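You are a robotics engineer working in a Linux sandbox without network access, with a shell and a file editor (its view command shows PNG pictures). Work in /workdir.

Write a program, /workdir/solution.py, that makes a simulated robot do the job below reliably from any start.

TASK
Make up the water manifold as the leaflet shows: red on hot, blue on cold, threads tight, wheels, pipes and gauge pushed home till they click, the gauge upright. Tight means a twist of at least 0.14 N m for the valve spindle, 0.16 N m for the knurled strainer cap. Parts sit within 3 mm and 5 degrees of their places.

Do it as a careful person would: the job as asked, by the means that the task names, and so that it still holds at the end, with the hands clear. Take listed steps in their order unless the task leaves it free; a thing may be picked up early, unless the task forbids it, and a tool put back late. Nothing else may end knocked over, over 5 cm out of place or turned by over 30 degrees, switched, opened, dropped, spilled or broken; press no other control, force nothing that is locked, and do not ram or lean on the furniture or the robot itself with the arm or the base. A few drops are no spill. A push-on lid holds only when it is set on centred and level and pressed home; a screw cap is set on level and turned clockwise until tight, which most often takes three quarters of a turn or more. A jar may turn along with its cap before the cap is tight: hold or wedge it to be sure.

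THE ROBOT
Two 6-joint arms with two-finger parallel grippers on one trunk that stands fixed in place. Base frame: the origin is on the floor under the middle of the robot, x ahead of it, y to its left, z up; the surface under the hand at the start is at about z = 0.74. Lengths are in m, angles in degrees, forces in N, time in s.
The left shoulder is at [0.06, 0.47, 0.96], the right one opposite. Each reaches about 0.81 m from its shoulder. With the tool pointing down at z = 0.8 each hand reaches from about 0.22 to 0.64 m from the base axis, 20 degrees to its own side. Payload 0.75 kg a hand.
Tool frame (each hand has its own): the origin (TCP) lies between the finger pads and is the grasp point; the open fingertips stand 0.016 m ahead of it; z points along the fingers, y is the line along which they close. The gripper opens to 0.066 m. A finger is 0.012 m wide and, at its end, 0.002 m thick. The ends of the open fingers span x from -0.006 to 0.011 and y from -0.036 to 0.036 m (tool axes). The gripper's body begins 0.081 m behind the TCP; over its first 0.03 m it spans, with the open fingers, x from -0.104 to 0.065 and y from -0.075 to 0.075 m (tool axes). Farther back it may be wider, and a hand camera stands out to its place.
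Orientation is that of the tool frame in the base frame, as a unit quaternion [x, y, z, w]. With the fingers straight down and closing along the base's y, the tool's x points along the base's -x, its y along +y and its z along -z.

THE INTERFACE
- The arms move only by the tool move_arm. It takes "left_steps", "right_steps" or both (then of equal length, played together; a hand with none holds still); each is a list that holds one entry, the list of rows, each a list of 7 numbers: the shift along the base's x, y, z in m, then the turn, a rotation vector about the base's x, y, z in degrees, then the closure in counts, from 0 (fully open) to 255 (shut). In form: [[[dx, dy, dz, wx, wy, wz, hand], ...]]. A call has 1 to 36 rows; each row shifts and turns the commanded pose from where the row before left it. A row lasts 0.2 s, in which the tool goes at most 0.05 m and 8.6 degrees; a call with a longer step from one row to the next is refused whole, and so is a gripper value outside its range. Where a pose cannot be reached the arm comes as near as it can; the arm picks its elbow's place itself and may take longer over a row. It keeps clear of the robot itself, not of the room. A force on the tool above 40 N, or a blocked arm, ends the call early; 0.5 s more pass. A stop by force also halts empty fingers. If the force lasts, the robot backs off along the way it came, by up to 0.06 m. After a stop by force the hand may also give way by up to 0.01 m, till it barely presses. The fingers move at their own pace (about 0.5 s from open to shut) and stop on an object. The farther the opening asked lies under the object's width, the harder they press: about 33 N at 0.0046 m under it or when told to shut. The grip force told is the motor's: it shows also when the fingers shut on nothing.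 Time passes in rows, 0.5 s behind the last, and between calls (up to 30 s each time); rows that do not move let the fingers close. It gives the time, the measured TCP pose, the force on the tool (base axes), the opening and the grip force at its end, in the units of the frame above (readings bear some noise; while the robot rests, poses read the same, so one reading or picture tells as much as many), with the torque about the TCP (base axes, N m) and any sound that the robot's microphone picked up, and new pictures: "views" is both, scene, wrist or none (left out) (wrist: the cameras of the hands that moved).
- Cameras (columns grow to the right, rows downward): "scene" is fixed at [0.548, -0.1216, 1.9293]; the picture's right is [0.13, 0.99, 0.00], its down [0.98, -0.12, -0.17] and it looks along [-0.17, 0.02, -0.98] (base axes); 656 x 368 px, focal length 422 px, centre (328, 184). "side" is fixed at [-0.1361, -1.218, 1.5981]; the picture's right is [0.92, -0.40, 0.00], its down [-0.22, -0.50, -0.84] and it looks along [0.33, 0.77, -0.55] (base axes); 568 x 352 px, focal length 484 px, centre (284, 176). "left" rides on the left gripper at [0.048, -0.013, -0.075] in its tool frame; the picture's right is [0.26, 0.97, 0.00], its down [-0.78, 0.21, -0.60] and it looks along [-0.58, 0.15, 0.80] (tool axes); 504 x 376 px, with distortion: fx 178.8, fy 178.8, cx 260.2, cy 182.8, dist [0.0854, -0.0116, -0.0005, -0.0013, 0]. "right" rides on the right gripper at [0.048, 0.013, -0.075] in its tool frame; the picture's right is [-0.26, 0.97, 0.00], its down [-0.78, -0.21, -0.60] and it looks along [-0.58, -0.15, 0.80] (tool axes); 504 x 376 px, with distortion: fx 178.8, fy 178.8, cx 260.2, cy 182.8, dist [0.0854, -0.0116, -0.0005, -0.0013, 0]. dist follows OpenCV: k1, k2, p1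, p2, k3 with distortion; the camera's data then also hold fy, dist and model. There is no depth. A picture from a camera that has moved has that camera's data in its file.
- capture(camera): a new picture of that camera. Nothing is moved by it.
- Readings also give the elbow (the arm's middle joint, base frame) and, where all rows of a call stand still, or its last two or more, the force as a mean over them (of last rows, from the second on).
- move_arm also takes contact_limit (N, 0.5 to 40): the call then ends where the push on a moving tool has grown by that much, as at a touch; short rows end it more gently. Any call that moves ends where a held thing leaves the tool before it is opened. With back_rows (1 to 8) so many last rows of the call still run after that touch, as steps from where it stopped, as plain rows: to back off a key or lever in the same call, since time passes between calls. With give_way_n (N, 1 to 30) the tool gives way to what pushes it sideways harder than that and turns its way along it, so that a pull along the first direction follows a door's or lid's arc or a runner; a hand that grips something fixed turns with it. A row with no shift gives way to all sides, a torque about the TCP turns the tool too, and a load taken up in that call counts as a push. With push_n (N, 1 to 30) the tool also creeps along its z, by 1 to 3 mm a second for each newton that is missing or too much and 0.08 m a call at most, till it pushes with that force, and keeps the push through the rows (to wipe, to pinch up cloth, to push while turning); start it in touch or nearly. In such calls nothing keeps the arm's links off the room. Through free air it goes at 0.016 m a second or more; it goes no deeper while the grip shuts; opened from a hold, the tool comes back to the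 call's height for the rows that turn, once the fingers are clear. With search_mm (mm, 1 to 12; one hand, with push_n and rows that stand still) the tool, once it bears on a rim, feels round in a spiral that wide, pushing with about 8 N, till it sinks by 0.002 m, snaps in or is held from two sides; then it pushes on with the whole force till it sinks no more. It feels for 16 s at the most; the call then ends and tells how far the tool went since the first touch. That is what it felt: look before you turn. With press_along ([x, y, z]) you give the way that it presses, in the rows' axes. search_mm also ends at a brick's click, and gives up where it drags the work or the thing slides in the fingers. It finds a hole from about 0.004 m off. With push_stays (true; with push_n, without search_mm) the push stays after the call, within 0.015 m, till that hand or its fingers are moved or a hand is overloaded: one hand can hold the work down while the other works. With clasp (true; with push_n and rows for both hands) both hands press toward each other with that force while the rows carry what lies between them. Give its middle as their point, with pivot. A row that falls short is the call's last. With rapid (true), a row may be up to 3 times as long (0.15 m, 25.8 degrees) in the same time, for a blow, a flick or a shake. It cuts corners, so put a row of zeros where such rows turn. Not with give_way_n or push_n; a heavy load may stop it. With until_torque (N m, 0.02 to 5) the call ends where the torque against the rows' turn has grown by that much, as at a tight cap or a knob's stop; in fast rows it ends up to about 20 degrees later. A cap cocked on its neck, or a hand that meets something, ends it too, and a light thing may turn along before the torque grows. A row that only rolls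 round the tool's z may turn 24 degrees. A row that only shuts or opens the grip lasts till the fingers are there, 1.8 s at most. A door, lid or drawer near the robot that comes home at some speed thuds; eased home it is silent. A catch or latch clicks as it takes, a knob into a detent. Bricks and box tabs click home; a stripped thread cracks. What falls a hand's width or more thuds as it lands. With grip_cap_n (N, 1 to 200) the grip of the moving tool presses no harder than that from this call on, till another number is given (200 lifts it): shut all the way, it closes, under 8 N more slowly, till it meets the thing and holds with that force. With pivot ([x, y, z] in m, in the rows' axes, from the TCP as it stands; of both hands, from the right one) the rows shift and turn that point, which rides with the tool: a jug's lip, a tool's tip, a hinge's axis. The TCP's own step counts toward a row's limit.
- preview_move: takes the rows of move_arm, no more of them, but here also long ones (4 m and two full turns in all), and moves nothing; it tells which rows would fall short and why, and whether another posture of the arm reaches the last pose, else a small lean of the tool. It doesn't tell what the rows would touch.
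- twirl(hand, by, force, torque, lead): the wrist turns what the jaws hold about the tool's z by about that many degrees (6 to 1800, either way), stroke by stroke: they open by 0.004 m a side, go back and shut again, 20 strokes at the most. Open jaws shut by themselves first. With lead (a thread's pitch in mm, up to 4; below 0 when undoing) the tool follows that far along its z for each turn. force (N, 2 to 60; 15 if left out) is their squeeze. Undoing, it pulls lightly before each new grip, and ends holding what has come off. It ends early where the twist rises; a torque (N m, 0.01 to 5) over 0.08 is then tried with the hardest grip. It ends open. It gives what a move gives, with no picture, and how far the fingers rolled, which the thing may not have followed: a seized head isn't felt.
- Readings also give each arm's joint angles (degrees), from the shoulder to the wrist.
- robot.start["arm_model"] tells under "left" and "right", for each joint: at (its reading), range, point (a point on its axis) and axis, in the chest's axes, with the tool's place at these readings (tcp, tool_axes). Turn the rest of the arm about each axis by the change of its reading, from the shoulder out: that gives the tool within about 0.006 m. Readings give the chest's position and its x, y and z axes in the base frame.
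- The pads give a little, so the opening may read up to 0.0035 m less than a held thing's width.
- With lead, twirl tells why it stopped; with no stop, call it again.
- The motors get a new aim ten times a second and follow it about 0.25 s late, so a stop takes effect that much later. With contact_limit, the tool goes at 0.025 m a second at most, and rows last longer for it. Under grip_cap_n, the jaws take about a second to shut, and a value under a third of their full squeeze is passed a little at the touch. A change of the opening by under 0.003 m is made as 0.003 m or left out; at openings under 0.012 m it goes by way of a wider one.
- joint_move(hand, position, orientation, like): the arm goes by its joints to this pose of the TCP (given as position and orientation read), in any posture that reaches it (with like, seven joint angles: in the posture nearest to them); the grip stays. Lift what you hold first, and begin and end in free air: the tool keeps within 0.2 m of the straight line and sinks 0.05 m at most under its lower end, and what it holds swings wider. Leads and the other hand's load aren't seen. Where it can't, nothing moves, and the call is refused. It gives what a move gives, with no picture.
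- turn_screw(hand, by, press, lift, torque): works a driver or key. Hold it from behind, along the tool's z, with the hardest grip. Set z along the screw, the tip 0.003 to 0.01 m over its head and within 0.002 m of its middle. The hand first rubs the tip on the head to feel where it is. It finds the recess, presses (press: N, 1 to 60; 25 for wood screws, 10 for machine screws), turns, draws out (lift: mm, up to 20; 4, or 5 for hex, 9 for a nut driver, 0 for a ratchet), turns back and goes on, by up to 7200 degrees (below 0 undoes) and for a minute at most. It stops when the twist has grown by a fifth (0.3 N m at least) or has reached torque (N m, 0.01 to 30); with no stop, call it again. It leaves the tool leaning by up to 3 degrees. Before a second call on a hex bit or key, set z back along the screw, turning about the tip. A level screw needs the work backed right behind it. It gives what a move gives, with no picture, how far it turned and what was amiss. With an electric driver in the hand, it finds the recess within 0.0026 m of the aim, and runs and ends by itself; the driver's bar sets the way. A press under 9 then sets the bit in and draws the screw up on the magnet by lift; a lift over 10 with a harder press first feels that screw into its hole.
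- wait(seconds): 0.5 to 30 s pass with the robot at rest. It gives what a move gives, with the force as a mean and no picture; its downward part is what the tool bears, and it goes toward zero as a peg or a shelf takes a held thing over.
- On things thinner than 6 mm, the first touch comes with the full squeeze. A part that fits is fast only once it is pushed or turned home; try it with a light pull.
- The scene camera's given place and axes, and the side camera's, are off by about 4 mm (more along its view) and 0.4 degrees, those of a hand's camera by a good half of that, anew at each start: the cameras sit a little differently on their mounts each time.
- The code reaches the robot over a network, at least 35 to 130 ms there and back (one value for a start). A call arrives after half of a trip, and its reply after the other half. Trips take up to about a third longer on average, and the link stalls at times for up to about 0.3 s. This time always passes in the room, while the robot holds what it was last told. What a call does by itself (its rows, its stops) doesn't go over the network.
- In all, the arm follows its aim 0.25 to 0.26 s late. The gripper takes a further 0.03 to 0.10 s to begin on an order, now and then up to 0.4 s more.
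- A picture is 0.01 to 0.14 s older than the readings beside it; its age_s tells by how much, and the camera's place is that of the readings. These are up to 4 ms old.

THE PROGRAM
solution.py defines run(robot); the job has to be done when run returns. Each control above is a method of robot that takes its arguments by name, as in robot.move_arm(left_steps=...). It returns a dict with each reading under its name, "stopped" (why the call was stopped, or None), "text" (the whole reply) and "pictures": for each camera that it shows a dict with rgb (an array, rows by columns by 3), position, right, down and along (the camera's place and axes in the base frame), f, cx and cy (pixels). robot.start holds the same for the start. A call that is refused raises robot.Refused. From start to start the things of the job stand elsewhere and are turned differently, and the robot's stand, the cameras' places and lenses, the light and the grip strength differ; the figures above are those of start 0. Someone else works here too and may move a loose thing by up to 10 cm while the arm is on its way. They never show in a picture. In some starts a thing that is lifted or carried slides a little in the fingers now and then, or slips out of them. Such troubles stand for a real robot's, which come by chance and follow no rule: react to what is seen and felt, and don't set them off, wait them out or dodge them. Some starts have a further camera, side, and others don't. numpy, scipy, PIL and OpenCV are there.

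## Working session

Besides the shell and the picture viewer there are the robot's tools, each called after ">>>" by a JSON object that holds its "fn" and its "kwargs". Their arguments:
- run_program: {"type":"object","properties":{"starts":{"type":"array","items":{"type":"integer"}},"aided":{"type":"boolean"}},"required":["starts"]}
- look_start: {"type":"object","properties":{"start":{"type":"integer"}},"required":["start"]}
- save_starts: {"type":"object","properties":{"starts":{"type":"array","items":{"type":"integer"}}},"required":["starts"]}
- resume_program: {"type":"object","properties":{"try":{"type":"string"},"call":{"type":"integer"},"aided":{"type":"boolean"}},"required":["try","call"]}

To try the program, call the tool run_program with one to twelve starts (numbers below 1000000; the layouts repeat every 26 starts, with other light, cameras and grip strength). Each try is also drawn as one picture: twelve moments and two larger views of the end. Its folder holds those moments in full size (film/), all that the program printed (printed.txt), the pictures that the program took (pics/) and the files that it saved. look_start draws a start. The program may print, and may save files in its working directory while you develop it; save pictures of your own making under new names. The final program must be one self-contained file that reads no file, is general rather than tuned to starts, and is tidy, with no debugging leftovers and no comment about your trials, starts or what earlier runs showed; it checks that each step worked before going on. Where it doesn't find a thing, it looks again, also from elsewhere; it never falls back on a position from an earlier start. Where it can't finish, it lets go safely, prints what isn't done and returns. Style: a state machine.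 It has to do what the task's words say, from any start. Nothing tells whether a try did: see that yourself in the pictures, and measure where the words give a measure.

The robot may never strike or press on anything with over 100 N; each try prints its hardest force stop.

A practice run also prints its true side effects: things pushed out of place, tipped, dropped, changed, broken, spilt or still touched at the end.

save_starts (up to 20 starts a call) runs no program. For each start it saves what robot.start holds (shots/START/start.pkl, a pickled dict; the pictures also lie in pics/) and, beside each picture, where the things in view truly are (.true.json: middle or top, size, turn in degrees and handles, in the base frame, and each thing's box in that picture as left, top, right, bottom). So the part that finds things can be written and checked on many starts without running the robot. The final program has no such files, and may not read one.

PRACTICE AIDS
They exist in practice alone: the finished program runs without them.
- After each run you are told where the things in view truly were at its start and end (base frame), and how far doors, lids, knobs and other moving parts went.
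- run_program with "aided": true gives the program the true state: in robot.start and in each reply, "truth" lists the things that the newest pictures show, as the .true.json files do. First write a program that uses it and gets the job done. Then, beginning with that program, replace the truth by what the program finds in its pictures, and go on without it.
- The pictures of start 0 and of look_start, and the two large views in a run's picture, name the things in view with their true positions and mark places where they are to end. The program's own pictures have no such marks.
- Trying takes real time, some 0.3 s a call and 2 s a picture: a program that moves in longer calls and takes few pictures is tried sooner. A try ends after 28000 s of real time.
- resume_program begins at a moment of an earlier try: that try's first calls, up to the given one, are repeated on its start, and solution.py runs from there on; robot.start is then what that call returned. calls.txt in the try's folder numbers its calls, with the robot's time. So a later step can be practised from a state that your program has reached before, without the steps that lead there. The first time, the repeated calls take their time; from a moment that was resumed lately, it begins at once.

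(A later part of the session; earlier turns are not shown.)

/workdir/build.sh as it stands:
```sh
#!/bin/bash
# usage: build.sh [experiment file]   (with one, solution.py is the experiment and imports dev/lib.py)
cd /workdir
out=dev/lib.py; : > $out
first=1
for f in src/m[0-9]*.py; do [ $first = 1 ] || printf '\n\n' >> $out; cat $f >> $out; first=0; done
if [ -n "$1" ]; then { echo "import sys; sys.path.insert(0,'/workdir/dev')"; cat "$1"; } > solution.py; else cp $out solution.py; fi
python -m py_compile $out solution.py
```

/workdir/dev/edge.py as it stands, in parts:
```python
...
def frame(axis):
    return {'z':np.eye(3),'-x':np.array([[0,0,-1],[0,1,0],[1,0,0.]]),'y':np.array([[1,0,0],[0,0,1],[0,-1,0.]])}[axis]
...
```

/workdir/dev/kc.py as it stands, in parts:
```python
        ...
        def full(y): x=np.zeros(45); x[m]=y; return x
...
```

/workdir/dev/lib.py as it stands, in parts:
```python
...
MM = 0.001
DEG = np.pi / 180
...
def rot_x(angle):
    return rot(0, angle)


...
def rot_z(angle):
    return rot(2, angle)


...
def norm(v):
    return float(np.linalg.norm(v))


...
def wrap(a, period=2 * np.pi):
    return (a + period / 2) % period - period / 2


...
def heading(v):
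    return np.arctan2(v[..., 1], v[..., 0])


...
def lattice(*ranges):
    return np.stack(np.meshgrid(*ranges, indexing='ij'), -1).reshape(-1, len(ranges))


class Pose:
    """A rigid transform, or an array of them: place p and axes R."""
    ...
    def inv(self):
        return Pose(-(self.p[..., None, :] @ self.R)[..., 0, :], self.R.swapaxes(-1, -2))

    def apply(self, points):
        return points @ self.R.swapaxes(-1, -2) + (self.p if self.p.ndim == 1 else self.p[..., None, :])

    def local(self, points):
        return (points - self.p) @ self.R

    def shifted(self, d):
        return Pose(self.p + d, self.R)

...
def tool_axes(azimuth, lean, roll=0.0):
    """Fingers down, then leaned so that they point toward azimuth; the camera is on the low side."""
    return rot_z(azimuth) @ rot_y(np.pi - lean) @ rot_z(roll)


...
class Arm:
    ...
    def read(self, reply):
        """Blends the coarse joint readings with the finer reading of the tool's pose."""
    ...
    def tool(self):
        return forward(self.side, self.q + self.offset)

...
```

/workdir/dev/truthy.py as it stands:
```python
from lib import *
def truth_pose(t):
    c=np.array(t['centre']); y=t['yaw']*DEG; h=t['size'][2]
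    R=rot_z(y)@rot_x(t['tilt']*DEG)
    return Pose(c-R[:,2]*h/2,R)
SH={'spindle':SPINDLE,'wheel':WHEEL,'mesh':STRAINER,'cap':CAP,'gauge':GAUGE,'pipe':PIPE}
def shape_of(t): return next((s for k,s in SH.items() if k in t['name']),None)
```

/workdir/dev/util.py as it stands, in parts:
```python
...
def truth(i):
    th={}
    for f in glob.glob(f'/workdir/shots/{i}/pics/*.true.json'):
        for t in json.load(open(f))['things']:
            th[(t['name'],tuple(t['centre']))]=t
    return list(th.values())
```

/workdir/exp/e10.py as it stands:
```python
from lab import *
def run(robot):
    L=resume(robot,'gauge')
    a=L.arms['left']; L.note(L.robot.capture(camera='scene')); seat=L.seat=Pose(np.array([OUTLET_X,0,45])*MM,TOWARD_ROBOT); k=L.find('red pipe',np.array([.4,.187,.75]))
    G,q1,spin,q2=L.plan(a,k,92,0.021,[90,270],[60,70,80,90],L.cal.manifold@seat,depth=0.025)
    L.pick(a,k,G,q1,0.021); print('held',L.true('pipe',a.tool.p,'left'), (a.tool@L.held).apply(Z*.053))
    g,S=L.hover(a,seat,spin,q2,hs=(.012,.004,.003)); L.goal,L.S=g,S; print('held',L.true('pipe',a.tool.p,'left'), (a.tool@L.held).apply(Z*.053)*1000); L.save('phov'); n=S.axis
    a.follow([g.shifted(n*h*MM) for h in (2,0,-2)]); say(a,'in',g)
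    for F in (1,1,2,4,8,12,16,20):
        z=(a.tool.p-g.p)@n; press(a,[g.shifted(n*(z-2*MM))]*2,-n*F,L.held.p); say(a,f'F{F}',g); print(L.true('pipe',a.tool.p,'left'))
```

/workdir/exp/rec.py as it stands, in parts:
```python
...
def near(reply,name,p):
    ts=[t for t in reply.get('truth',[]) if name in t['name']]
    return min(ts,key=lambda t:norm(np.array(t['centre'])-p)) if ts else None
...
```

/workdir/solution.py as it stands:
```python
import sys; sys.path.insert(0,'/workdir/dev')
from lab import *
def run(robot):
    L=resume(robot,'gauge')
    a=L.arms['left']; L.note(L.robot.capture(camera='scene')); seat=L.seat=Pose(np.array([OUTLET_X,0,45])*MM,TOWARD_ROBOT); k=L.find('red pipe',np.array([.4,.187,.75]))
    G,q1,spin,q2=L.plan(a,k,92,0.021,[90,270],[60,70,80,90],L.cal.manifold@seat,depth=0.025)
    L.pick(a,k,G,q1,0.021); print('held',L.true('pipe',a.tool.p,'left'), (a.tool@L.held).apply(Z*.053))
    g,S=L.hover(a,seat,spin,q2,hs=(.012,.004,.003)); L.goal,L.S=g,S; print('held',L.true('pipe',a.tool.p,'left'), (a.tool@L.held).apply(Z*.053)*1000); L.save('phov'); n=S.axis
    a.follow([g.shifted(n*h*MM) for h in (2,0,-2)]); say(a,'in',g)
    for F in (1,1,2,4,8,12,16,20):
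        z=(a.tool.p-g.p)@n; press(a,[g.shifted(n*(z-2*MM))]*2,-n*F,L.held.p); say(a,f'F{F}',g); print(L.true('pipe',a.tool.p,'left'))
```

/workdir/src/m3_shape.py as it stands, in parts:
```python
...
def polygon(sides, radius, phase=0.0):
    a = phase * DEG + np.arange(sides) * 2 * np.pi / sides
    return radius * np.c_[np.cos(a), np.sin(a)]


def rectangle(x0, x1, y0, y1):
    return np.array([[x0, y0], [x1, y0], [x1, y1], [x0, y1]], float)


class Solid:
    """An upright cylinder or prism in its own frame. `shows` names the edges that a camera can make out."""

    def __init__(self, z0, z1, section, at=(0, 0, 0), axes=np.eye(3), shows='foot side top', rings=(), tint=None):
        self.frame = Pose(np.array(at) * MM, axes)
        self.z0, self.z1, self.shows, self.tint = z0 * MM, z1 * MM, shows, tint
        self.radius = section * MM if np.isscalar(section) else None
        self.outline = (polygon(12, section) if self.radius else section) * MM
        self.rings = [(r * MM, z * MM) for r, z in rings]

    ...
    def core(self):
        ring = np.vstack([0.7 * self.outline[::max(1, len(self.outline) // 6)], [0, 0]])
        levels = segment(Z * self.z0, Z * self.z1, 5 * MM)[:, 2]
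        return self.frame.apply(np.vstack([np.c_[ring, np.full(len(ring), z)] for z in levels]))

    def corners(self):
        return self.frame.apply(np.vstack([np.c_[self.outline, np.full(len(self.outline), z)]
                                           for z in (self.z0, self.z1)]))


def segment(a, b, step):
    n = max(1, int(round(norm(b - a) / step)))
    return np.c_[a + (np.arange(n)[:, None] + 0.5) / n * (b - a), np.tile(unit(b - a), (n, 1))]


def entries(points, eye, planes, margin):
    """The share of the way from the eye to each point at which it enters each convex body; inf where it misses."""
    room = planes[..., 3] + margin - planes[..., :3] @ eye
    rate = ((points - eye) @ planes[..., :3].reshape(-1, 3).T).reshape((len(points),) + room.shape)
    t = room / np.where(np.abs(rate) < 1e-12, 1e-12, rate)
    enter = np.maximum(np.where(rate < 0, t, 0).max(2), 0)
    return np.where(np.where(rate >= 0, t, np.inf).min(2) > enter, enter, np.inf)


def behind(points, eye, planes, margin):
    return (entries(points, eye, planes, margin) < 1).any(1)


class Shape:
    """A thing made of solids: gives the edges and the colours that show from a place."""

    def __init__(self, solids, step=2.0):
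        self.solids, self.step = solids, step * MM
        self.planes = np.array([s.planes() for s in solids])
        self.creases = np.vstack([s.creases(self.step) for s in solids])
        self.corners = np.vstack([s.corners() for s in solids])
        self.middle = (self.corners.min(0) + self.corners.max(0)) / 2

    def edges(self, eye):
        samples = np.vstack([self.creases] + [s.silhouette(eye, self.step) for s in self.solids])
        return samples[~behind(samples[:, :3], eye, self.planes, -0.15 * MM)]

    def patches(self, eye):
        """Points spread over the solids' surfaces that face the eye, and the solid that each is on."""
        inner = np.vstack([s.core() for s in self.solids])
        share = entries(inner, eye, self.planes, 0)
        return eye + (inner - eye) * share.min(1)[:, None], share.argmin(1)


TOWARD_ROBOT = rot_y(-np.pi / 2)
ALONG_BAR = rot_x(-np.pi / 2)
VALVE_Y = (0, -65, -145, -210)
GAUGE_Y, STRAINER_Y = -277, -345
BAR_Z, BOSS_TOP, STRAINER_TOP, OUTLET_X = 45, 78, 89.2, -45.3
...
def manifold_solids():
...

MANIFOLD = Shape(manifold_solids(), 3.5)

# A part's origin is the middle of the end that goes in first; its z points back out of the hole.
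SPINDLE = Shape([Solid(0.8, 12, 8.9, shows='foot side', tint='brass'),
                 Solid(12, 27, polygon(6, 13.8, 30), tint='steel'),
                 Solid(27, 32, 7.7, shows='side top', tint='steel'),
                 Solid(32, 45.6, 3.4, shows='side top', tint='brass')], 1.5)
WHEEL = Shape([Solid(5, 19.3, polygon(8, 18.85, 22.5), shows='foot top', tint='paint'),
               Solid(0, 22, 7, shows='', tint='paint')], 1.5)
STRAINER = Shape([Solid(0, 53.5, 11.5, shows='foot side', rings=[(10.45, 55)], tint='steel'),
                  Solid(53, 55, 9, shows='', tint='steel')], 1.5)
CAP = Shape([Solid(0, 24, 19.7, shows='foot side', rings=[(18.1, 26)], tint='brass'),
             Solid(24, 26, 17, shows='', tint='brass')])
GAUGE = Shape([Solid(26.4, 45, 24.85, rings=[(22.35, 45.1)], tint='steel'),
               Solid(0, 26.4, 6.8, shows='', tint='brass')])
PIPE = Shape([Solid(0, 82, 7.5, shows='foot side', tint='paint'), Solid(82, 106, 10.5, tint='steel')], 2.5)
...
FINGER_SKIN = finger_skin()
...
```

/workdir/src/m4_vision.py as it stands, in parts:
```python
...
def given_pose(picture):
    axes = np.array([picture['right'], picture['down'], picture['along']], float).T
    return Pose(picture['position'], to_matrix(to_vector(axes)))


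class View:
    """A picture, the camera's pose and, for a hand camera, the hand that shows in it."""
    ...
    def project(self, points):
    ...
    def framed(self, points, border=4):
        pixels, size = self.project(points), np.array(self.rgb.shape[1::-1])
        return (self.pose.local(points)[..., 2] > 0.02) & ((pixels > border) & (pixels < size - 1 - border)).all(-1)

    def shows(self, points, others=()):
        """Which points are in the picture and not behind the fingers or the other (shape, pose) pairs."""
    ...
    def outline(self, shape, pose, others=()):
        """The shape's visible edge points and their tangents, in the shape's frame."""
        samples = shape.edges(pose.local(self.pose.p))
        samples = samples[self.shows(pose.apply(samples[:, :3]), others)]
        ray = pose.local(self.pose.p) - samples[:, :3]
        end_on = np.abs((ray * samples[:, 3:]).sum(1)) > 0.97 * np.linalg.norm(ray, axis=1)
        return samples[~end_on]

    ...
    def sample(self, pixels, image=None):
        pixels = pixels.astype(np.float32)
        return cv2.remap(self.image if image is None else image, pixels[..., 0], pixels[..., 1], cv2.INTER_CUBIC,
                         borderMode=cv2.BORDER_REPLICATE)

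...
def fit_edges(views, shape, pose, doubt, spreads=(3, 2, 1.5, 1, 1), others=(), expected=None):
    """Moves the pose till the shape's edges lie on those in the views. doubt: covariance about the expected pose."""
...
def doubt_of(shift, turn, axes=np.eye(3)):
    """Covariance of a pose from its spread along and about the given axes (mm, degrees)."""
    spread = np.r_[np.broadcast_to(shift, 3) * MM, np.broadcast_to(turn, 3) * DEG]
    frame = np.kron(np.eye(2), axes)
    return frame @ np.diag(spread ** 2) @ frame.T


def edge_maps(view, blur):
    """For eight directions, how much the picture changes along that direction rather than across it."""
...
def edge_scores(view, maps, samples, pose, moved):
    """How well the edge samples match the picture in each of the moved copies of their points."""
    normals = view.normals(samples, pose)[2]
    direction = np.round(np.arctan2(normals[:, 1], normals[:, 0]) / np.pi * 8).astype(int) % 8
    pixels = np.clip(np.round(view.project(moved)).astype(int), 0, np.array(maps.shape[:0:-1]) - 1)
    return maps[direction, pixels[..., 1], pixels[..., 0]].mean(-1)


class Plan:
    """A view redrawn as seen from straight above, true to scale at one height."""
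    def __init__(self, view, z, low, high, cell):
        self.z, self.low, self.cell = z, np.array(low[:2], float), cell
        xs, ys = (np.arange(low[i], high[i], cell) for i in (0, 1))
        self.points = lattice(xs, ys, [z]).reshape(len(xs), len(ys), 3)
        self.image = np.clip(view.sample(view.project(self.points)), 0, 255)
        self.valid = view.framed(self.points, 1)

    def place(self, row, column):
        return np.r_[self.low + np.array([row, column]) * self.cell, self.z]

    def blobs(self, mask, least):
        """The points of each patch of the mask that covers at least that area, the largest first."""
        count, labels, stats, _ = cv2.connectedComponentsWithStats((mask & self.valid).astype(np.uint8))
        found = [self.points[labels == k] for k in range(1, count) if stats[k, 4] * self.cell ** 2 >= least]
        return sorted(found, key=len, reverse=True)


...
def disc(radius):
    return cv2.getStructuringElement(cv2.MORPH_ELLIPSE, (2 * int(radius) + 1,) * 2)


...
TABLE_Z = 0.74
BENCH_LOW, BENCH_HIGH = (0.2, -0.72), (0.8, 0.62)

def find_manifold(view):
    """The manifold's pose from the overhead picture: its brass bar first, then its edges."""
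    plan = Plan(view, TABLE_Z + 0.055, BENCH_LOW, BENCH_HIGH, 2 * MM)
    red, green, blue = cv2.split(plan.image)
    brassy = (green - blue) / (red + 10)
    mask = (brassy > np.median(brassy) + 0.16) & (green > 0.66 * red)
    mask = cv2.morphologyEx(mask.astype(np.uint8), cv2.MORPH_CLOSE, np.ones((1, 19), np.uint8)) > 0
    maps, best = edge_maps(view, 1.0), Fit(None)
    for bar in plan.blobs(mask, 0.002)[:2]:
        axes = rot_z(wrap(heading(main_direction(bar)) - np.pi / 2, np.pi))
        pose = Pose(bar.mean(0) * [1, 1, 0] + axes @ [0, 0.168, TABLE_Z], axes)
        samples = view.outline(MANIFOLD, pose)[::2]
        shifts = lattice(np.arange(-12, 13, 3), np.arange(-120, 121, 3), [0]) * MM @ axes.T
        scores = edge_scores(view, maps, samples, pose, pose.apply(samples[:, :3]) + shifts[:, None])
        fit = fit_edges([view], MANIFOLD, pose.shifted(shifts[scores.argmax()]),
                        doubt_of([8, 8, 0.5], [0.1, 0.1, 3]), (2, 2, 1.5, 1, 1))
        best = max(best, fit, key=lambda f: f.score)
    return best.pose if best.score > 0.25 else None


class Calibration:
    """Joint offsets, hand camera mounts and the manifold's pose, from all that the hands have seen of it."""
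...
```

View /workdir/v/a.png

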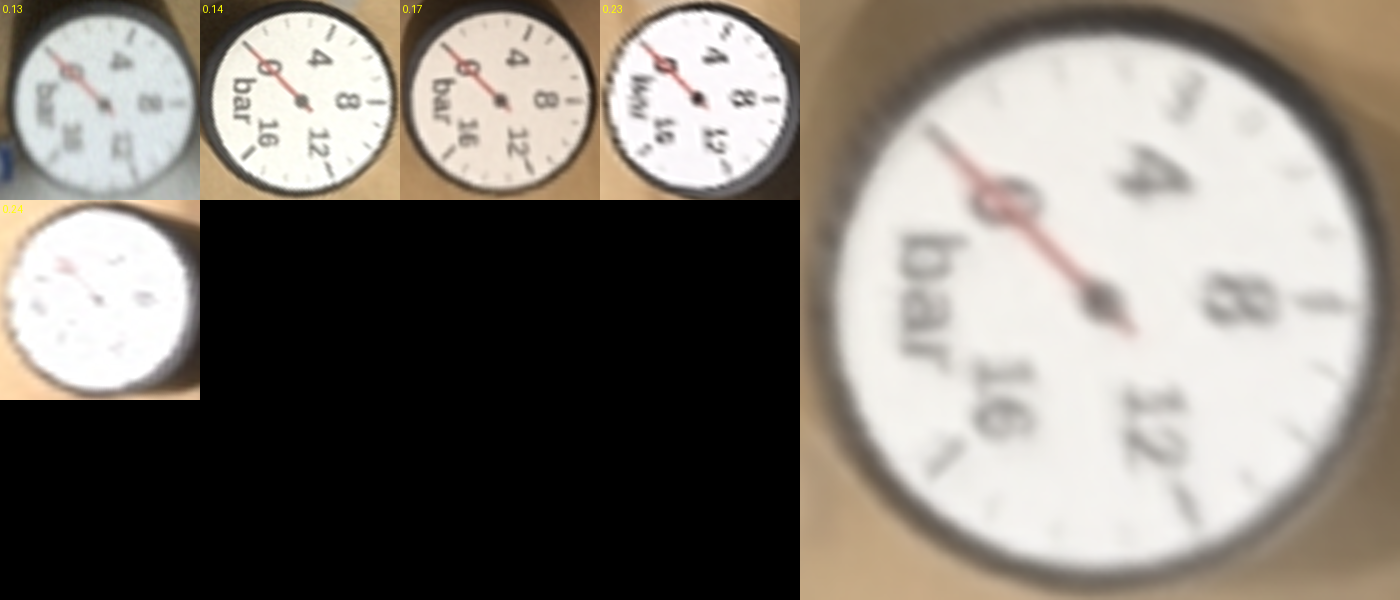

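```bash
cd /workdir; python - <<'E'
s=open('src/m3_shape.py').read()
a=s.index('\n    def patches(self'); b=s.index('\n\nTOWARD_ROBOT =')
s=s[:a]+s[b:]
s=s.replace('''    """A thing made of solids: gives the edges and the colours that show from a place."""''','''    """A thing made of solids, with the edges that show from a given place."""''')
s=s.replace('''def entries(points, eye, planes, margin):
    """The share of the way from the eye to each point at which it enters each convex body; inf where it misses."""
''','''def behind(points, eye, planes, margin):
    """Which points lie behind one of the convex bodies, each grown by the margin, as seen from the eye."""
''')
s=s.replace('''    enter = np.maximum(np.where(rate < 0, t, 0).max(2), 0)
    return np.where(np.where(rate >= 0, t, np.inf).min(2) > enter, enter, np.inf)


def behind(points, eye, planes, margin):
    return (entries(points, eye, planes, margin) < 1).any(1)
''','''    enter, leave = np.where(rate < 0, t, 0).max(2), np.where(rate >= 0, t, 1).min(2)
    return (np.minimum(leave, 1) > np.maximum(enter, 0)).any(1)
''')
s=s.replace("Solid(0, 26.4, 6.8, shows='', tint='brass')","Solid(0, 26.4, 6.8, shows='')")
s=s.replace('''    def corners(self):
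        return self.frame.apply(np.vstack([np.c_[self.outline, np.full(len(self.outline), z)]
                                           for z in (self.z0, self.z1)]))
''','''    def corners(self, levels=2):
        return self.frame.apply(np.vstack([raised(self.outline, z) for z in np.linspace(self.z0, self.z1, levels)]))
''')
s=s.replace('''        levels = segment(Z * self.z0, Z * self.z1, 5 * MM)[:, 2]
        return self.frame.apply(np.vstack([np.c_[ring, np.full(len(ring), z)] for z in levels]))
''','''        return self.frame.apply(np.vstack([raised(ring, z) for z in segment(Z * self.z0, Z * self.z1, 6 * MM)[:, 2]]))
''')
s=s.replace('''class Solid:
''','''def raised(outline, z):
    return np.c_[outline, np.full(len(outline), z)]


class Solid:
''')
s=s.replace('''MANIFOLD = Shape(manifold_solids(), 3.5)
''','''MANIFOLD = Shape(manifold_solids(), 3.5)
BOARD_TOP = 20
BOARD = Shape([Solid(0, BOARD_TOP, rectangle(-100, 100, -90, 90), shows='top')]
              + [Solid(0, BOARD_TOP + 0.2, r, (x, y, 0), shows='top')
                 for x, y, r in ((-66, 0, 9.5), (0, 0, 9.5), (-66, 60, 9.5), (0, 60, 9.5), (70, 50, 6.5))], 5)
CRADLE = Shape([Solid(0, 80, rectangle(-30, 30, -14, 2))], 100)
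''')
open('src/m3_shape.py','w').write(s)
E
git init -q 2>/dev/null; mv src/m5_plan.py src/m7_plan.py
cat > src/m5_parts.py <<'E'
# ---------------------------------------------------------------- the parts and the leaflet's steps

SPINS = np.radians(np.arange(0, 360, 15))
PITCH = 2 * MM
DIAL_UPRIGHT = -90 * DEG


def pad_point(tip=8):
    """The point between the pads, in the tool frame, that lies this many mm from the fingertips."""
    return np.array([2.5, 0, 16 - tip]) * MM


class Hold:
    """Grips at height z of a part: from all round, at these leans from its axis and rolls about the fingers."""

    def __init__(self, z, width, leans, rolls=(0, 180), step=15, tip=8, cost=0.0):
        self.z, self.width = z * MM, width * MM
        lean, roll, azimuth = np.radians(lattice(leans, rolls, np.arange(0, 360, step))).T
        axes = tool_axes(azimuth, lean, roll)
        self.grasps = Pose(Z * self.z - axes @ pad_point(tip), axes)
        self.costs = cost + 1.0 * (roll != roll[0])


class Kind:
    """A sort of part.

    rests: (tilt, height of its middle, period of its yaw) for each way it can lie, the usual one first.
    holds: the first serves to fit it, the others only to move it.
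    entry, home: how deep it goes before it needs a thread or a click, and how deep it ends.
    """

    def __init__(self, name, shape, rests, holds, entry, home, fixing=None, paint=None, squeeze=200):
        self.name, self.shape, self.rests, self.hold = name, shape, rests, holds[0]
        self.entry, self.home, self.fixing, self.squeeze = entry * MM, home * MM, fixing, squeeze
        self.grasps = Pose(np.vstack([h.grasps.p for h in holds]), np.vstack([h.grasps.R for h in holds]))
        self.widths = np.concatenate([np.full(len(h.costs), h.width) for h in holds])
        self.costs = np.concatenate([h.costs for h in holds])
        tints = sorted({s.tint for s in shape.solids if s.tint})
        cores = [np.vstack([s.core() for s in shape.solids if s.tint == tint]) for tint in tints]
        self.patches = [(paint if tint == 'paint' else tint, core[::1 + len(core) // 40])
                        for tint, core in zip(tints, cores)]

    def resting(self, rest, places, yaws):
        return Pose(places + Z * rest[1] * MM, rot_z(yaws) @ rot_x(rest[0] * DEG)) @ Pose(-self.shape.middle)


ANY_LEAN = range(0, 181, 10)
SPINDLES = Kind('spindle', SPINDLE, [(90, 12, 360), (0, 23, 60)],
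                [Hold(20, 25, range(15, 66, 5)), Hold(20, 25, ANY_LEAN),
                 Hold(38.5, 6.8, range(50, 131, 5), step=5, tip=6, cost=2),
                 Hold(23, 45.5, (82, 90, 98), (90, 270), step=2.5, tip=4, cost=2),
                 Hold(23, 46.5, (75,), (90, 270), step=2.5, tip=2, cost=2)], 6, 12.5, 'thread')
WHEELS = {paint: Kind(f'{paint} wheel', WHEEL, [(0, 11, 45), (90, 18, 360)],
                      [Hold(13, 36.5, range(15, 56, 5)), Hold(13, 36.5, ANY_LEAN),
                       Hold(15, 36.5, range(0, 66, 5), step=7.5, tip=6, cost=1)], 9, 12.5, 'click', paint)
          for paint in ('red', 'blue')}
STRAINERS = Kind('strainer', STRAINER, [(0, 27.5, 0), (90, 11.5, 360)],
                 [Hold(48, 22, range(15, 51, 5)), Hold(40, 22, ANY_LEAN)], 33, 39.7, squeeze=20)
CAPS = Kind('cap', CAP, [(0, 13, 0), (90, 19.7, 360)],
            [Hold(17, 38.5, range(15, 51, 5)), Hold(13, 38.5, ANY_LEAN)], 9.5, 14.7, 'thread')
GAUGES = Kind('gauge', GAUGE, [(0, 22.5, 0), (90, 24.8, 360), (180, 22.5, 0)],
              [Hold(36, 48.6, range(15, 56, 5)), Hold(36, 48.6, ANY_LEAN, step=7.5)], 9, 14, 'click')
PIPES = {paint: Kind(f'{paint} pipe', PIPE, [(90, 12, 360)],
                     [Hold(94, 20, range(55, 91, 5), (180,)), Hold(94, 20, range(50, 141, 10)),
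                      Hold(50, 15, range(40, 141, 10), tip=6, cost=1)], 14, 18, 'click', paint)
         for paint in ('red', 'blue')}
STEM_TOP, STRAINER_PROUD = 111.5, 104.5


class Job:
    """One part to be fitted. Its seat is the mouth that the part goes into, in the manifold's frame."""

    def __init__(self, name, kind, mouth, axes=np.eye(3), after=None):
        self.name, self.kind, self.after = name, kind, after
        self.seat = Pose(np.array(mouth) * MM, axes)
        self.pose = None
        self.locked = self.done = self.doubtful = False
        self.tries = 0

    def at(self, depth, spin=0.0):
        return self.seat @ Pose(-Z * np.asarray(depth)[..., None], rot_z(spin))


def leaflet_jobs(manifold):
    """The leaflet's steps. Within a step the middle of the bench comes first, so the hands work over bare seats."""
    valves = sorted(zip(range(1, 5), VALVE_Y, ('red', 'red', 'blue', 'blue')),
                    key=lambda valve: abs(manifold.apply(Y * valve[1] * MM)[1]))
    spindles = [Job(f'spindle {n}', SPINDLES, (0, y, BOSS_TOP)) for n, y, _ in valves]
    wheels = [Job(f'{paint} wheel {n}', WHEELS[paint], (0, y, STEM_TOP), after=spindle)
              for (n, y, paint), spindle in zip(valves, spindles)]
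    strainer = Job('strainer', STRAINERS, (0, STRAINER_Y, STRAINER_TOP))
    cap = Job('strainer cap', CAPS, (0, STRAINER_Y, STRAINER_PROUD), after=strainer)
    gauge = Job('gauge', GAUGES, (0, GAUGE_Y, BOSS_TOP))
    pipes = [Job(f'{paint} pipe {n}', PIPES[paint], (OUTLET_X, y, BAR_Z), TOWARD_ROBOT) for n, y, paint in valves]
    return spindles + wheels + [strainer, cap, gauge] + pipes


class Part:
    """A loose part. It is sure once a hand's camera has seen it from near."""

    def __init__(self, kind, pose, score, sure):
        self.kind, self.pose, self.score, self.sure = kind, pose, score, sure

    @property
    def middle(self):
        return self.pose.apply(self.kind.shape.middle)


class Bench:
    """What is known to stand on the bench."""

    def __init__(self, calibration):
        self.calibration = calibration
        self.jobs = leaflet_jobs(calibration.manifold)
        self.board = None
        self.fixtures, self.loose = [], []

    @property
    def manifold(self):
        return self.calibration.manifold

    def assembly(self, without=None):
        fitted = [(job.kind.shape, self.manifold @ job.pose) for job in self.jobs if job.pose and job is not without]
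        return [(MANIFOLD, self.manifold)] + fitted

    def things(self, without=None):
        loose = [(part.kind.shape, part.pose) for part in self.loose if part is not without]
        return self.assembly(without) + self.fixtures + loose

    def dropped(self, places):
        """The places, brought down onto the table, the board or the manifold's plate."""
        height = np.zeros(places.shape[:-1])
        for pose, shape in ((self.manifold, MANIFOLD), (self.board, BOARD)):
            if pose:
                base, xy = shape.solids[0], pose.local(places)[..., :2]
                height[((xy > base.outline.min(0)) & (xy < base.outline.max(0))).all(-1)] = base.z1
        return places * [1, 1, 0] + Z * (TABLE_Z + height)[..., None]

    def missing(self):
        """The kinds of which fewer parts are surely found than are still to be fitted."""
        wanted = [job.kind for job in self.jobs if not job.pose]
        found = [part.kind for part in self.loose if part.sure]
        return [kind for kind in dict.fromkeys(wanted) if wanted.count(kind) > found.count(kind)]
E
cat > src/m6_find.py <<'E'
# ---------------------------------------------------------------- finding things

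UNKNOWN = 0.5


def ramp(x, low, high):
    return np.clip((x - low) / (high - low), 0, 1)


def cover(view, clouds, grow=0):
    """The pixels covered by the convex bodies that these clouds of points outline."""
    mask = np.zeros(view.rgb.shape[:2], np.uint8)
    for points in clouds:
        points = points[view.pose.local(points)[:, 2] > 8 * MM]
        if len(points) > 2:
            cv2.fillConvexPoly(mask, cv2.convexHull(np.round(view.project(points)).astype(np.int32)), 1)
    return cv2.dilate(mask, disc(grow)) > 0


def clouds_of(solids, pose):
    return [pose.apply(solid.corners(4)) for solid in solids]


def bench_places(cell):
    return lattice(*(np.arange(low, high, cell) for low, high in zip(BENCH_LOW, BENCH_HIGH)), [TABLE_Z])


def tint_maps(view):
    """How much each pixel looks like each material, judged against the colour of the bench's wood."""
    red, green, blue = cv2.split(np.log(cv2.GaussianBlur(view.image, (0, 0), 0.6) + 8))
    places = bench_places(6 * MM)
    columns, rows = (np.unique(view.project(places[view.shows(places)]) // 4, axis=0).astype(int) * 4).T
    u, v = (c - np.median(c[rows, columns]) if len(rows) else c for c in (red - green, blue - green))
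    maps = {'red': ramp(u, 0.2, 0.4) * ramp(v, -0.4, -0.2), 'blue': ramp(v, 0.38, 0.55),
            'brass': ramp(-u - v, 0.05, 0.15) * ramp(-v, -0.3, -0.15)}
    maps['steel'] = ramp(0.86 * v - 0.5 * u, 0.07, 0.2) * (1 - np.maximum.reduce(list(maps.values())))
    return maps


class Search:
    """Looks for loose parts in one view: by their colours first, then by their edges."""

    def __init__(self, view, bench):
        self.view, self.bench, self.others = view, bench, bench.assembly()
        self.edges, self.tints = edge_maps(view, 1.0), tint_maps(view)
        known = clouds_of(MANIFOLD.solids[1:], bench.manifold)
        for shape, pose in self.others[1:]:
            known += clouds_of(shape.solids, pose)
        if view.tool:
            known += [view.tool.apply((FINGER_SKIN + Y * view.opening / 2) * [1, sign, 1]) for sign in (1, -1)]
        hidden = cover(view, known, 1)
        hidden[[0, -1]] = hidden[:, [0, -1]] = True
        self.tints['steel'][cover(view, clouds_of(MANIFOLD.solids[:1], bench.manifold), 1)] = UNKNOWN
        for tint in self.tints.values():
            tint[hidden] = UNKNOWN

    def lookup(self, image, points):
        pixels = np.clip(np.round(self.view.project(points)).astype(int), 0, np.array(image.shape[::-1]) - 1)
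        return image[pixels[..., 1], pixels[..., 0]]

    def colour(self, kind, poses):
        shares = [self.lookup(self.tints[tint], poses.apply(points)).mean(-1) for tint, points in kind.patches]
        return np.prod(shares, 0) ** (1 / len(shares))

    def seeds(self, kind, rest, places):
        """The few poses, among those at these places, whose colours match best."""
        tinted = np.maximum.reduce([self.tints[tint] for tint, _ in kind.patches]) > UNKNOWN + 0.1
        places = places[self.lookup(cv2.dilate(tinted.astype(np.uint8), disc(4)), places + Z * rest[1] * MM) > 0]
        yaws = np.radians(np.arange(0, 360 if rest[0] == 90 else 1, 10 if kind.shape is PIPE else 20))
        scores = np.array([self.colour(kind, kind.resting(rest, places, yaw)) for yaw in yaws])
        best, found = scores.max(0), []
        while len(best) and best.max() > UNKNOWN + 0.03 and len(found) < 12:
            k = best.argmax()
            found.append(kind.resting(rest, places[k], yaws[scores[:, k].argmax()]))
            best[np.linalg.norm(places - places[k], axis=1) < 0.016] = 0
        return found

    def refine(self, kind, pose, reach, turns):
        """The part that matches best within that reach of the pose and at these turns from it."""
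        view, shape, middle = self.view, kind.shape, pose.apply(kind.shape.middle)
        steps = np.linspace(-reach, reach, 2 * int(reach * view.focal[0] / norm(middle - view.pose.p)) + 3)
        shifts, tried = lattice(steps, steps, [0]), []
        for turn in turns:
            turned = pose.turned(rot_z(turn * DEG), middle)
            samples = view.outline(shape, turned, self.others)
            if len(samples) >= 12:
                moved = turned.shifted(shifts)
                scores = edge_scores(view, self.edges, samples, turned, moved.apply(samples[:, :3]))
                scores += 0.5 * self.colour(kind, moved)
                tried.append((scores.max(), moved[scores.argmax()]))
        found = Part(kind, pose, 0.0, False)
        for _, start in sorted(tried, key=lambda t: -t[0])[:2]:
            doubt = doubt_of([3, 3, 1.5 if shape is PIPE else 0.7], [0.7, 0.7, 6])
            fit = fit_edges([view], shape, start, doubt, (2, 1.5, 1, 1), self.others)
            share = min(1.0, fit.count / (0.6 * len(shape.edges(start.local(view.pose.p)))))
            score = fit.score * np.sqrt(self.colour(kind, fit.pose) * share)
            if score > found.score:
                found = Part(kind, fit.pose, float(score), bool(view.tool))
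        return found

    def parts(self, kinds, least, centre=None, radius=None, tumbled=False):
        places = bench_places(4 * MM)
        if radius:
            places = places[np.linalg.norm((places - centre)[:, :2], axis=1) < radius]
        places, found = self.bench.dropped(places[self.view.framed(places)]), []
        for kind in kinds:
            for rest in kind.rests if tumbled else kind.rests[:1]:
                turns = {0: [0], 45: [0, 15, 30], 60: [0, 15, 30, 45]}.get(rest[2], [-40, -20, 0, 20, 40])
                turns = [-5, 0, 5] if kind.shape is PIPE else turns
                found += [self.refine(kind, seed, 6 * MM, turns) for seed in self.seeds(kind, rest, places)]
        kept, taken = [], np.zeros(self.view.rgb.shape[:2], bool)
        for part in sorted(found, key=lambda p: -p.score):
            own = cover(self.view, clouds_of(part.kind.shape.solids, part.pose))
            if part.score > least and own.any() and taken[own].mean() < 0.45:
                kept.append(part)
                taken |= own
        return kept


def find_board(view, manifold):
    """The drilled board's pose from the overhead picture."""
    pose = Pose(Z * TABLE_Z + X * 0.45, manifold.R)
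    samples, shifts = view.outline(BOARD, pose)[::2], bench_places(4 * MM) - pose.p
    scores = edge_scores(view, edge_maps(view, 1.0), samples, pose, pose.apply(samples[:, :3]) + shifts[:, None])
    fit = fit_edges([view], BOARD, pose.shifted(shifts[scores.argmax()]), doubt_of([5, 5, 0.1], [0.1, 0.1, 2]))
    return fit.pose if fit.score > 0.2 else None


def find_leaflet(view, manifold):
    """A wedge that holds the leaflet, which stands behind the manifold and leans away from it."""
    plan = Plan(view, TABLE_Z, (manifold.p[0] + 0.05, BENCH_LOW[1] + 0.1), (1.0, BENCH_HIGH[1]), 3 * MM)
    paper = plan.view_of(tint_maps(view)['steel']) > 0.3
    paper = cv2.morphologyEx(paper.astype(np.uint8), cv2.MORPH_OPEN, disc(2))
    paper = cv2.morphologyEx(cv2.morphologyEx(paper, cv2.MORPH_CLOSE, disc(3)), cv2.MORPH_OPEN, disc(11))
    for sheet in sorted(plan.blobs(paper > 0, 0.008), key=lambda blob: norm(blob.mean(0) - manifold.p))[:1]:
        hull = sheet[ConvexHull(sheet[:, :2]).vertices]
        sides = np.roll(hull, -1, 0) - hull
        foot = sides[np.argmax(-sides[:, 1] * (np.abs(sides[:, 0]) < 0.6 * np.abs(sides[:, 1])))]
        axes = rot_z(heading(foot) + np.pi / 2)
        low, high = (hull @ axes).min(0), (hull @ axes).max(0)
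        wedge = Solid(-15, (high[1] - low[1]) / MM + 15, np.array([[0., 0], [130, -265], [200, 0]]), axes=ALONG_BAR)
        return [(Shape([wedge], 500), Pose(axes @ low, axes))]
    return []


def dial_marks():
    """Points on the needle, and on all that is printed on the dial, in the gauge's frame."""
    rays = np.array([[np.cos(a), np.sin(a)] for a in np.radians([225, 157.5, 90, 22.5, -45])])
    needle = np.arange(2, 17)[:, None] * rays[0]
    ticks = np.vstack([r * rays for r in (17.5, 18.2, 19, 19.7, 20.4)])
    figures = np.vstack([11.7 * rays + shift for shift in polygon(4, 1.2)] + [lattice(range(-5, 6, 2), [-14])])
    return raised(needle, 45.1) * MM, raised(np.vstack([needle, ticks, figures]), 45.1) * MM


def read_dial(view, pose):
    """The gauge's pose, spun about its axis till the print on its dial matches; None if that is not clear."""
    needle, marks = dial_marks()
    red, green, _ = cv2.split(np.log(cv2.GaussianBlur(view.image, (0, 0), 0.6) + 8))
    tries = lattice(np.arange(0, 360, 1.0), *[np.arange(-1.5, 1.6, 0.5)] * 2, [0])
    poses = pose @ Pose(tries[:, 1:] * MM, rot_z(tries[:, 0] * DEG))
    face = pose.apply(raised(np.vstack([polygon(24, r) for r in (6, 10, 14, 18)]), 45.1) * MM)
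    if view.shows(face).mean() < 0.8:
        return None
    white = np.percentile(view.sample(view.project(face)[None], green), 70)
    ink, redness = np.clip(white - green, 0, 0.35), red - green
    scores = (view.sample(view.project(poses.apply(marks)), ink).mean(1)
              + 0.5 * view.sample(view.project(poses.apply(needle)), redness).mean(1))
    best = scores.argmax()
    rival = scores[np.abs(wrap(tries[:, 0] - tries[best, 0], 360)) > 15].max()
    if scores[best] - rival < 0.2 * (scores[best] - np.median(scores)):
        return None
    return Pose(pose.p, poses.R[best])
E
python - <<'E'
s=open('/workdir/src/m4_vision.py').read()
s=s.replace('''        self.z, self.low, self.cell = z, np.array(low[:2], float), cell
        xs, ys''','''        self.view, self.cell = view, cell
        xs, ys''')
s=s.replace('''        self.image = np.clip(view.sample(view.project(self.points)), 0, 255)
''','')
s=s.replace('''    def place(self, row, column):
        return np.r_[self.low + np.array([row, column]) * self.cell, self.z]
''','''    def view_of(self, image):
        return np.maximum(self.view.sample(self.view.project(self.points), image), 0)
''')
s=s.replace("red, green, blue = cv2.split(plan.image)","red, green, blue = cv2.split(plan.view_of(view.image))")
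s=s.replace("BENCH_LOW, BENCH_HIGH = (0.2, -0.72), (0.8, 0.62)","BENCH_LOW, BENCH_HIGH = (0.25, -0.7), (0.78, 0.62)")
open('/workdir/src/m4_vision.py','w').write(s)
E
./build.sh exp/e10.py; cat > dev/tdet.py <<'E'
from recs import *
from truthy import *
import time
KINDS=[SPINDLES,*WHEELS.values(),STRAINERS,CAPS,GAUGES,*PIPES.values()]
def kind_of(t):
    n=t['name']; c=n.split()[0]
    return SPINDLES if 'spindle' in n else WHEELS[c] if 'wheel' in n else PIPES[c] if 'pipe' in n else STRAINERS if 'mesh' in n else CAPS if 'cap' in n else GAUGES if 'gauge' in n else None
def judge(found,tr,tol):
    hit=[];false=[];left=[t for t in tr if kind_of(t)]
    for p in found:
        m=[t for t in left if kind_of(t) is p.kind and norm(p.middle-t['centre'])<tol]
        if m: left.remove(m[0]); hit.append((p,m[0]))
        else: false.append(p)
    return hit,false,left
def scene_bench(s):
    pic=start(s)['pictures']['scene']; v=View(pic,given_pose(pic)); M0=find_manifold(v); d=truth(s)
    P=[t['centre'] for t in d if 'pipe' in t['name']]; M=Pose([P[0][0]+0.1775,min(p[1] for p in P)-0.0815,0.74])
    v.pose=M@M0.inv()@v.pose; B=Bench(Calibration({},M)); B.board=find_board(v,M); B.fixtures=find_leaflet(v,M); return v,B,d
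if __name__=='__main__':
    for s in range(26):
        t0=time.time(); v,B,d=scene_bench(s); M=B.manifold; t1=time.time()
        found=Search(v,B).parts(KINDS,0.15); hit,false,left=judge(found,d,0.012)
        L=B.fixtures[0] if B.fixtures else None
        print(s,'%.1f %.1f'%(t1-t0,time.time()-t1),'board',None if not B.board else (M.local(B.board.p)[:2]*1000).round(),'leaf',L and (round(np.degrees(heading(L[1].R[:,0]))),round(L[0].solids[0].z1,2),round(L[1].apply(Y*.21)[0]-M.p[0],2)),'worst',sorted('%.2f%s'%(p.score,p.kind.name[:3]) for p,t in hit)[:3],'false',len(false),['%.2f%s'%(p.score,p.kind.name[:3]) for p in false][:4],'miss',[t['name'][-7:] for t in left])
E
cd dev; python tdet.py
```

```text
0 0.8 4.4 board [-130. -516.] leaf (-4, np.float64(0.5), np.float64(0.16)) worst ['0.51spi', '0.54red', '0.55spi'] false 20 ['0.52str', '0.52str', '0.51str', '0.51str'] miss ['trainer', 'e gauge']
1 1.0 7.1 board [-128. -512.] leaf (2, np.float64(0.54), np.float64(0.17)) worst ['0.45spi', '0.51spi', '0.69blu'] false 20 ['0.50red', '0.49spi', '0.42str', '0.38red'] miss ['trainer', 'spindle', 'spindle', 'e gauge']
2 0.9 7.6 board [-131. -515.] leaf (3, np.float64(0.55), np.float64(0.16)) worst ['0.38spi', '0.58spi', '0.74blu'] false 19 ['0.45red', '0.44gau', '0.43spi', '0.41blu'] miss ['trainer', 'spindle', 'spindle', 'e gauge']
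3 0.9 6.6 board [-131. -516.] leaf (-1, np.float64(0.57), np.float64(0.08)) worst ['0.37spi', '0.48spi', '0.50spi'] false 16 ['0.54gau', '0.51gau', '0.47gau', '0.43gau'] miss ['trainer', 'e gauge']
4 0.9 7.9 board [-130. -515.] leaf (13, np.float64(0.52), np.float64(0.16)) worst ['0.54spi', '0.58red', '0.60spi'] false 25 ['0.39spi', '0.39red', '0.38spi', '0.38red'] miss ['trainer', 'spindle', 'spindle', 'e gauge']
5 0.9 5.2 board [-130. -515.] leaf (1, np.float64(0.57), np.float64(0.13)) worst ['0.36spi', '0.54spi', '0.58spi'] false 16 ['0.49gau', '0.44str', '0.38str', '0.35spi'] miss ['trainer', 'e gauge']
6 0.9 4.1 board [-130. -514.] leaf (-10, np.float64(0.5), np.float64(0.14)) worst ['0.63spi', '0.65spi', '0.67red'] false 21 ['0.68str', '0.52str', '0.51gau', '0.48str'] miss ['trainer', 'spindle', 'e gauge']
7 0.9 6.0 board [-131. -516.] leaf (-5, np.float64(0.55), np.float64(0.16)) worst ['0.36spi', '0.37spi', '0.48spi'] false 21 ['0.46red', '0.41red', '0.39red', '0.38gau'] miss ['trainer', 'e gauge']
8 1.0 6.1 board [-131. -518.] leaf (-8, np.float64(0.5), np.float64(0.11)) worst ['0.42spi', '0.62red', '0.67spi'] false 15 ['0.51gau', '0.48gau', '0.47gau', '0.46gau'] miss ['trainer', 'spindle', 'e gauge']
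9 1.0 7.0 board [-130. -515.] leaf (-4, np.float64(0.53), np.float64(0.11)) worst ['0.43spi', '0.56spi', '0.61red'] false 19 ['0.46str', '0.44red', '0.41blu', '0.40red'] miss ['trainer', 'e gauge']
10 0.9 5.7 board [-129. -513.] leaf (-1, np.float64(0.54), np.float64(0.18)) worst ['0.58spi', '0.60blu', '0.60spi'] false 16 ['0.50blu', '0.48red', '0.44red', '0.42cap'] miss ['trainer', 'spindle', 'e gauge']
11 0.9 7.1 board [-130. -514.] leaf (-4, np.float64(0.56), np.float64(0.13)) worst ['0.61spi', '0.62spi', '0.62spi'] false 13 ['0.39red', '0.37red', '0.35spi', '0.33blu'] miss ['trainer', 'e gauge']
12 1.0 7.6 board [-131. -516.] leaf (-15, np.float64(0.56), np.float64(0.14)) worst ['0.27spi', '0.42spi', '0.51red'] false 17 ['0.53red', '0.49blu', '0.38spi', '0.37gau'] miss ['trainer', 'ndwheel', 'e gauge']
13 0.9 5.5 board [-129. -513.] leaf (-8, np.float64(0.51), np.float64(0.13)) worst ['0.58spi', '0.60spi', '0.61blu'] false 14 ['0.49gau', '0.43blu', '0.37str', '0.35red'] miss ['trainer', 'e gauge']
14 1.1 7.7 board [-131. -512.] leaf (-10, np.float64(0.55), np.float64(0.14)) worst ['0.36blu', '0.65red', '0.67blu'] false 13 ['0.55str', '0.46str', '0.46blu', '0.44red'] miss ['trainer', 'spindle', 'spindle', 'spindle', 'spindle', 'e gauge']
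15 1.0 4.8 board [-131. -516.] leaf (2, np.float64(0.53), np.float64(0.15)) worst ['0.44spi', '0.58spi', '0.60blu'] false 20 ['0.55str', '0.52str', '0.49gau', '0.49gau'] miss ['trainer', 'e gauge']
16 1.0 8.2 board [-201.  336.] leaf (-3, np.float64(0.56), np.float64(0.16)) worst ['0.43spi', '0.45spi', '0.53spi'] false 20 ['0.71cap', '0.48gau', '0.43str', '0.42red'] miss ['trainer', 'spindle', 'ner cap', 'e gauge']
17 1.0 4.6 board [-130. -514.] leaf (-1, np.float64(0.58), np.float64(0.17)) worst ['0.44spi', '0.58spi', '0.58spi'] false 17 ['0.37spi', '0.36gau', '0.36spi', '0.35blu'] miss ['trainer', 'e gauge']
18 0.9 6.7 board [-131. -516.] leaf (-1, np.float64(0.5), np.float64(0.18)) worst ['0.36spi', '0.52spi', '0.54spi'] false 16 ['0.40red', '0.38red', '0.37red', '0.36str'] miss ['trainer', 'e gauge']
19 0.9 8.3 board [247. -96.] leaf (2, np.float64(0.57), np.float64(0.17)) worst ['0.44spi', '0.58spi', '0.66blu'] false 12 ['0.65cap', '0.51gau', '0.45red', '0.44red'] miss ['trainer', 'spindle', 'spindle', 'ner cap', 'e gauge']
20 0.9 6.5 board [-130. -515.] leaf (4, np.float64(0.53), np.float64(0.12)) worst ['0.25red', '0.50spi', '0.65spi'] false 25 ['0.60red', '0.46red', '0.43str', '0.35red'] miss ['trainer', 'pe tail', 'ndwheel', 'e gauge']
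21 0.9 5.9 board [-130. -514.] leaf (3, np.float64(0.54), np.float64(0.15)) worst ['0.62spi', '0.63spi', '0.70red'] false 15 ['0.48str', '0.43str', '0.40red', '0.39gau'] miss ['trainer', 'spindle', 'spindle', 'e gauge']
22 1.0 7.5 board [-130. -514.] leaf (2, np.float64(0.52), np.float64(0.11)) worst ['0.45spi', '0.59spi', '0.67red'] false 27 ['0.59red', '0.52str', '0.42gau', '0.39red'] miss ['trainer', 'spindle', 'pe tail', 'spindle', 'e gauge']
23 0.9 5.7 board [-130. -514.] leaf (-1, np.float64(0.51), np.float64(0.1)) worst ['0.60spi', '0.62spi', '0.63spi'] false 21 ['0.55str', '0.40gau', '0.39spi', '0.37red'] miss ['trainer', 'ndwheel', 'e gauge']
24 1.0 5.7 board [-130. -515.] leaf (-9, np.float64(0.55), np.float64(0.13)) worst ['0.40spi', '0.43spi', '0.45spi'] false 21 ['0.40red', '0.40red', '0.37red', '0.37blu'] miss ['trainer', 'spindle', 'e gauge']
25 0.9 5.1 board [-130. -513.] leaf (-5, np.float64(0.54), np.float64(0.15)) worst ['0.57spi', '0.63spi', '0.65spi'] false 5 ['0.35red', '0.35red', '0.30gau', '0.27spi'] miss ['trainer', 'e gauge']
```

```bash
cd /workdir; python - <<'E'
s=open('src/m6_find.py').read()
a=s.index('    def seeds(self'); b=s.index('    def refine(self')
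s=s[:a]+'''    def seeds(self, kind, rest, places):
        """The few poses at these places whose colours match best, and stand out from what is around them."""
        tinted, up = np.maximum.reduce([self.tints[tint] for tint, _ in kind.patches]), Z * rest[1] * MM
        places = places[self.lookup(cv2.dilate(tinted, disc(4)), places + up) > UNKNOWN + 0.1]
        yaws = np.radians(np.arange(0, 360 if rest[0] == 90 else 1, 10 if kind.shape is PIPE else 20))
        scores = np.array([self.colour(kind, kind.resting(rest, places, yaw)) for yaw in yaws])
        halo = raised(polygon(12, np.abs(kind.shape.corners[:, 0]).max() + 14 * MM), 0)
        around = self.lookup(tinted, (places + up)[:, None] + halo).mean(1)
        rank, found = (scores.max(0) > UNKNOWN + 0.03) * (scores.max(0) - 0.7 * around), []
        while len(rank) and rank.max() > 0.2 and len(found) < (10 if kind.shape is SPINDLE else 5):
            k = rank.argmax()
            found.append(kind.resting(rest, places[k], yaws[scores[:, k].argmax()]))
            rank[np.linalg.norm(places - places[k], axis=1) < 0.02] = 0
        return found

'''+s[b:]
s=s.replace('''        for shape, pose in self.others[1:]:
''','''        for shape, pose in self.others[1:] + bench.leaflet:
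''')
a=s.index('def find_board'); b=s.index('def find_leaflet')
s=s[:a]+'''def find_board(view, manifold):
    """The drilled board's pose from the overhead picture: its dark holes first, then its edges."""
    places = bench_places(3 * MM)
    holes = places[:, None] + np.array([s.frame.p + Z * s.z1 for s in BOARD.solids[1:]]) @ manifold.R.T
    grey = np.log(view.image.mean(2) + 8)
    darkness = view.sample(view.project(holes), cv2.medianBlur(np.uint8(40 * grey), 15) / np.float32(40) - grey)
    pose = Pose(places[np.clip(darkness, 0, 0.5).sum(1).argmax()], manifold.R)
    fit = fit_edges([view], BOARD, pose, doubt_of([5, 5, 0.1], [0.1, 0.1, 2]))
    return fit.pose if fit.score > 0.2 else None


'''+s[b:]
s=s.replace("wedge = Solid(-15, (high[1] - low[1]) / MM + 15,","wedge = Solid(0, (high[1] - low[1]) / MM,")
open('src/m6_find.py','w').write(s)
s=open('src/m5_parts.py').read()
s=s.replace("self.fixtures, self.loose = [], []","self.leaflet, self.rack, self.loose = [], [], []")
s=s.replace("return self.assembly(without) + self.fixtures + loose","board = [(BOARD, self.board)] if self.board else []\n        return self.assembly(without) + self.leaflet + self.rack + board + loose")
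open('src/m5_parts.py','w').write(s)
E
sed -i 's/B\.fixtures/B.leaflet/g; s/round(L\[0\].solids\[0\].z1,2),round(L\[1\].apply(Y\*.21)\[0\]-M.p\[0\],2)/"%.2f %.2f"%(L[0].solids[0].z1,L[1].apply(Y*.21)[0]-M.p[0])/' dev/tdet.py; ./build.sh exp/e10.py; cd dev; python tdet.py
```

```text
Traceback (most recent call last):
  File "/workdir/dev/tdet.py", line 21, in <module>
    t0=time.time(); v,B,d=scene_bench(s); M=B.manifold; t1=time.time()
                          ~~~~~~~~~~~^^^
  File "/workdir/dev/tdet.py", line 18, in scene_bench
    v.pose=M@M0.inv()@v.pose; B=Bench(Calibration({},M)); B.board=find_board(v,M); B.leaflet=find_leaflet(v,M); return v,B,d
                                                                  ~~~~~~~~~~^^^^^
  File "/workdir/dev/lib.py", line 1083, in find_board
    darkness = view.sample(view.project(holes), cv2.medianBlur(np.uint8(40 * grey), 15) / np.float32(40) - grey)
  File "/workdir/dev/lib.py", line 585, in sample
    return cv2.remap(self.image if image is None else image, pixels[..., 0], pixels[..., 1], cv2.INTER_CUBIC,
           ~~~~~~~~~^^^^^^^^^^^^^^^^^^^^^^^^^^^^^^^^^^^^^^^^^^^^^^^^^^^^^^^^^^^^^^^^^^^^^^^^^^^^^^^^^^^^^^^^^
cv2.error: OpenCV(4.12.0) /io/opencv/modules/imgproc/src/imgwarp.cpp:1713: error: (-215:Assertion failed) dst.cols < SHRT_MAX && dst.rows < SHRT_MAX && src.cols < SHRT_MAX && src.rows < SHRT_MAX in function 'remap'
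```

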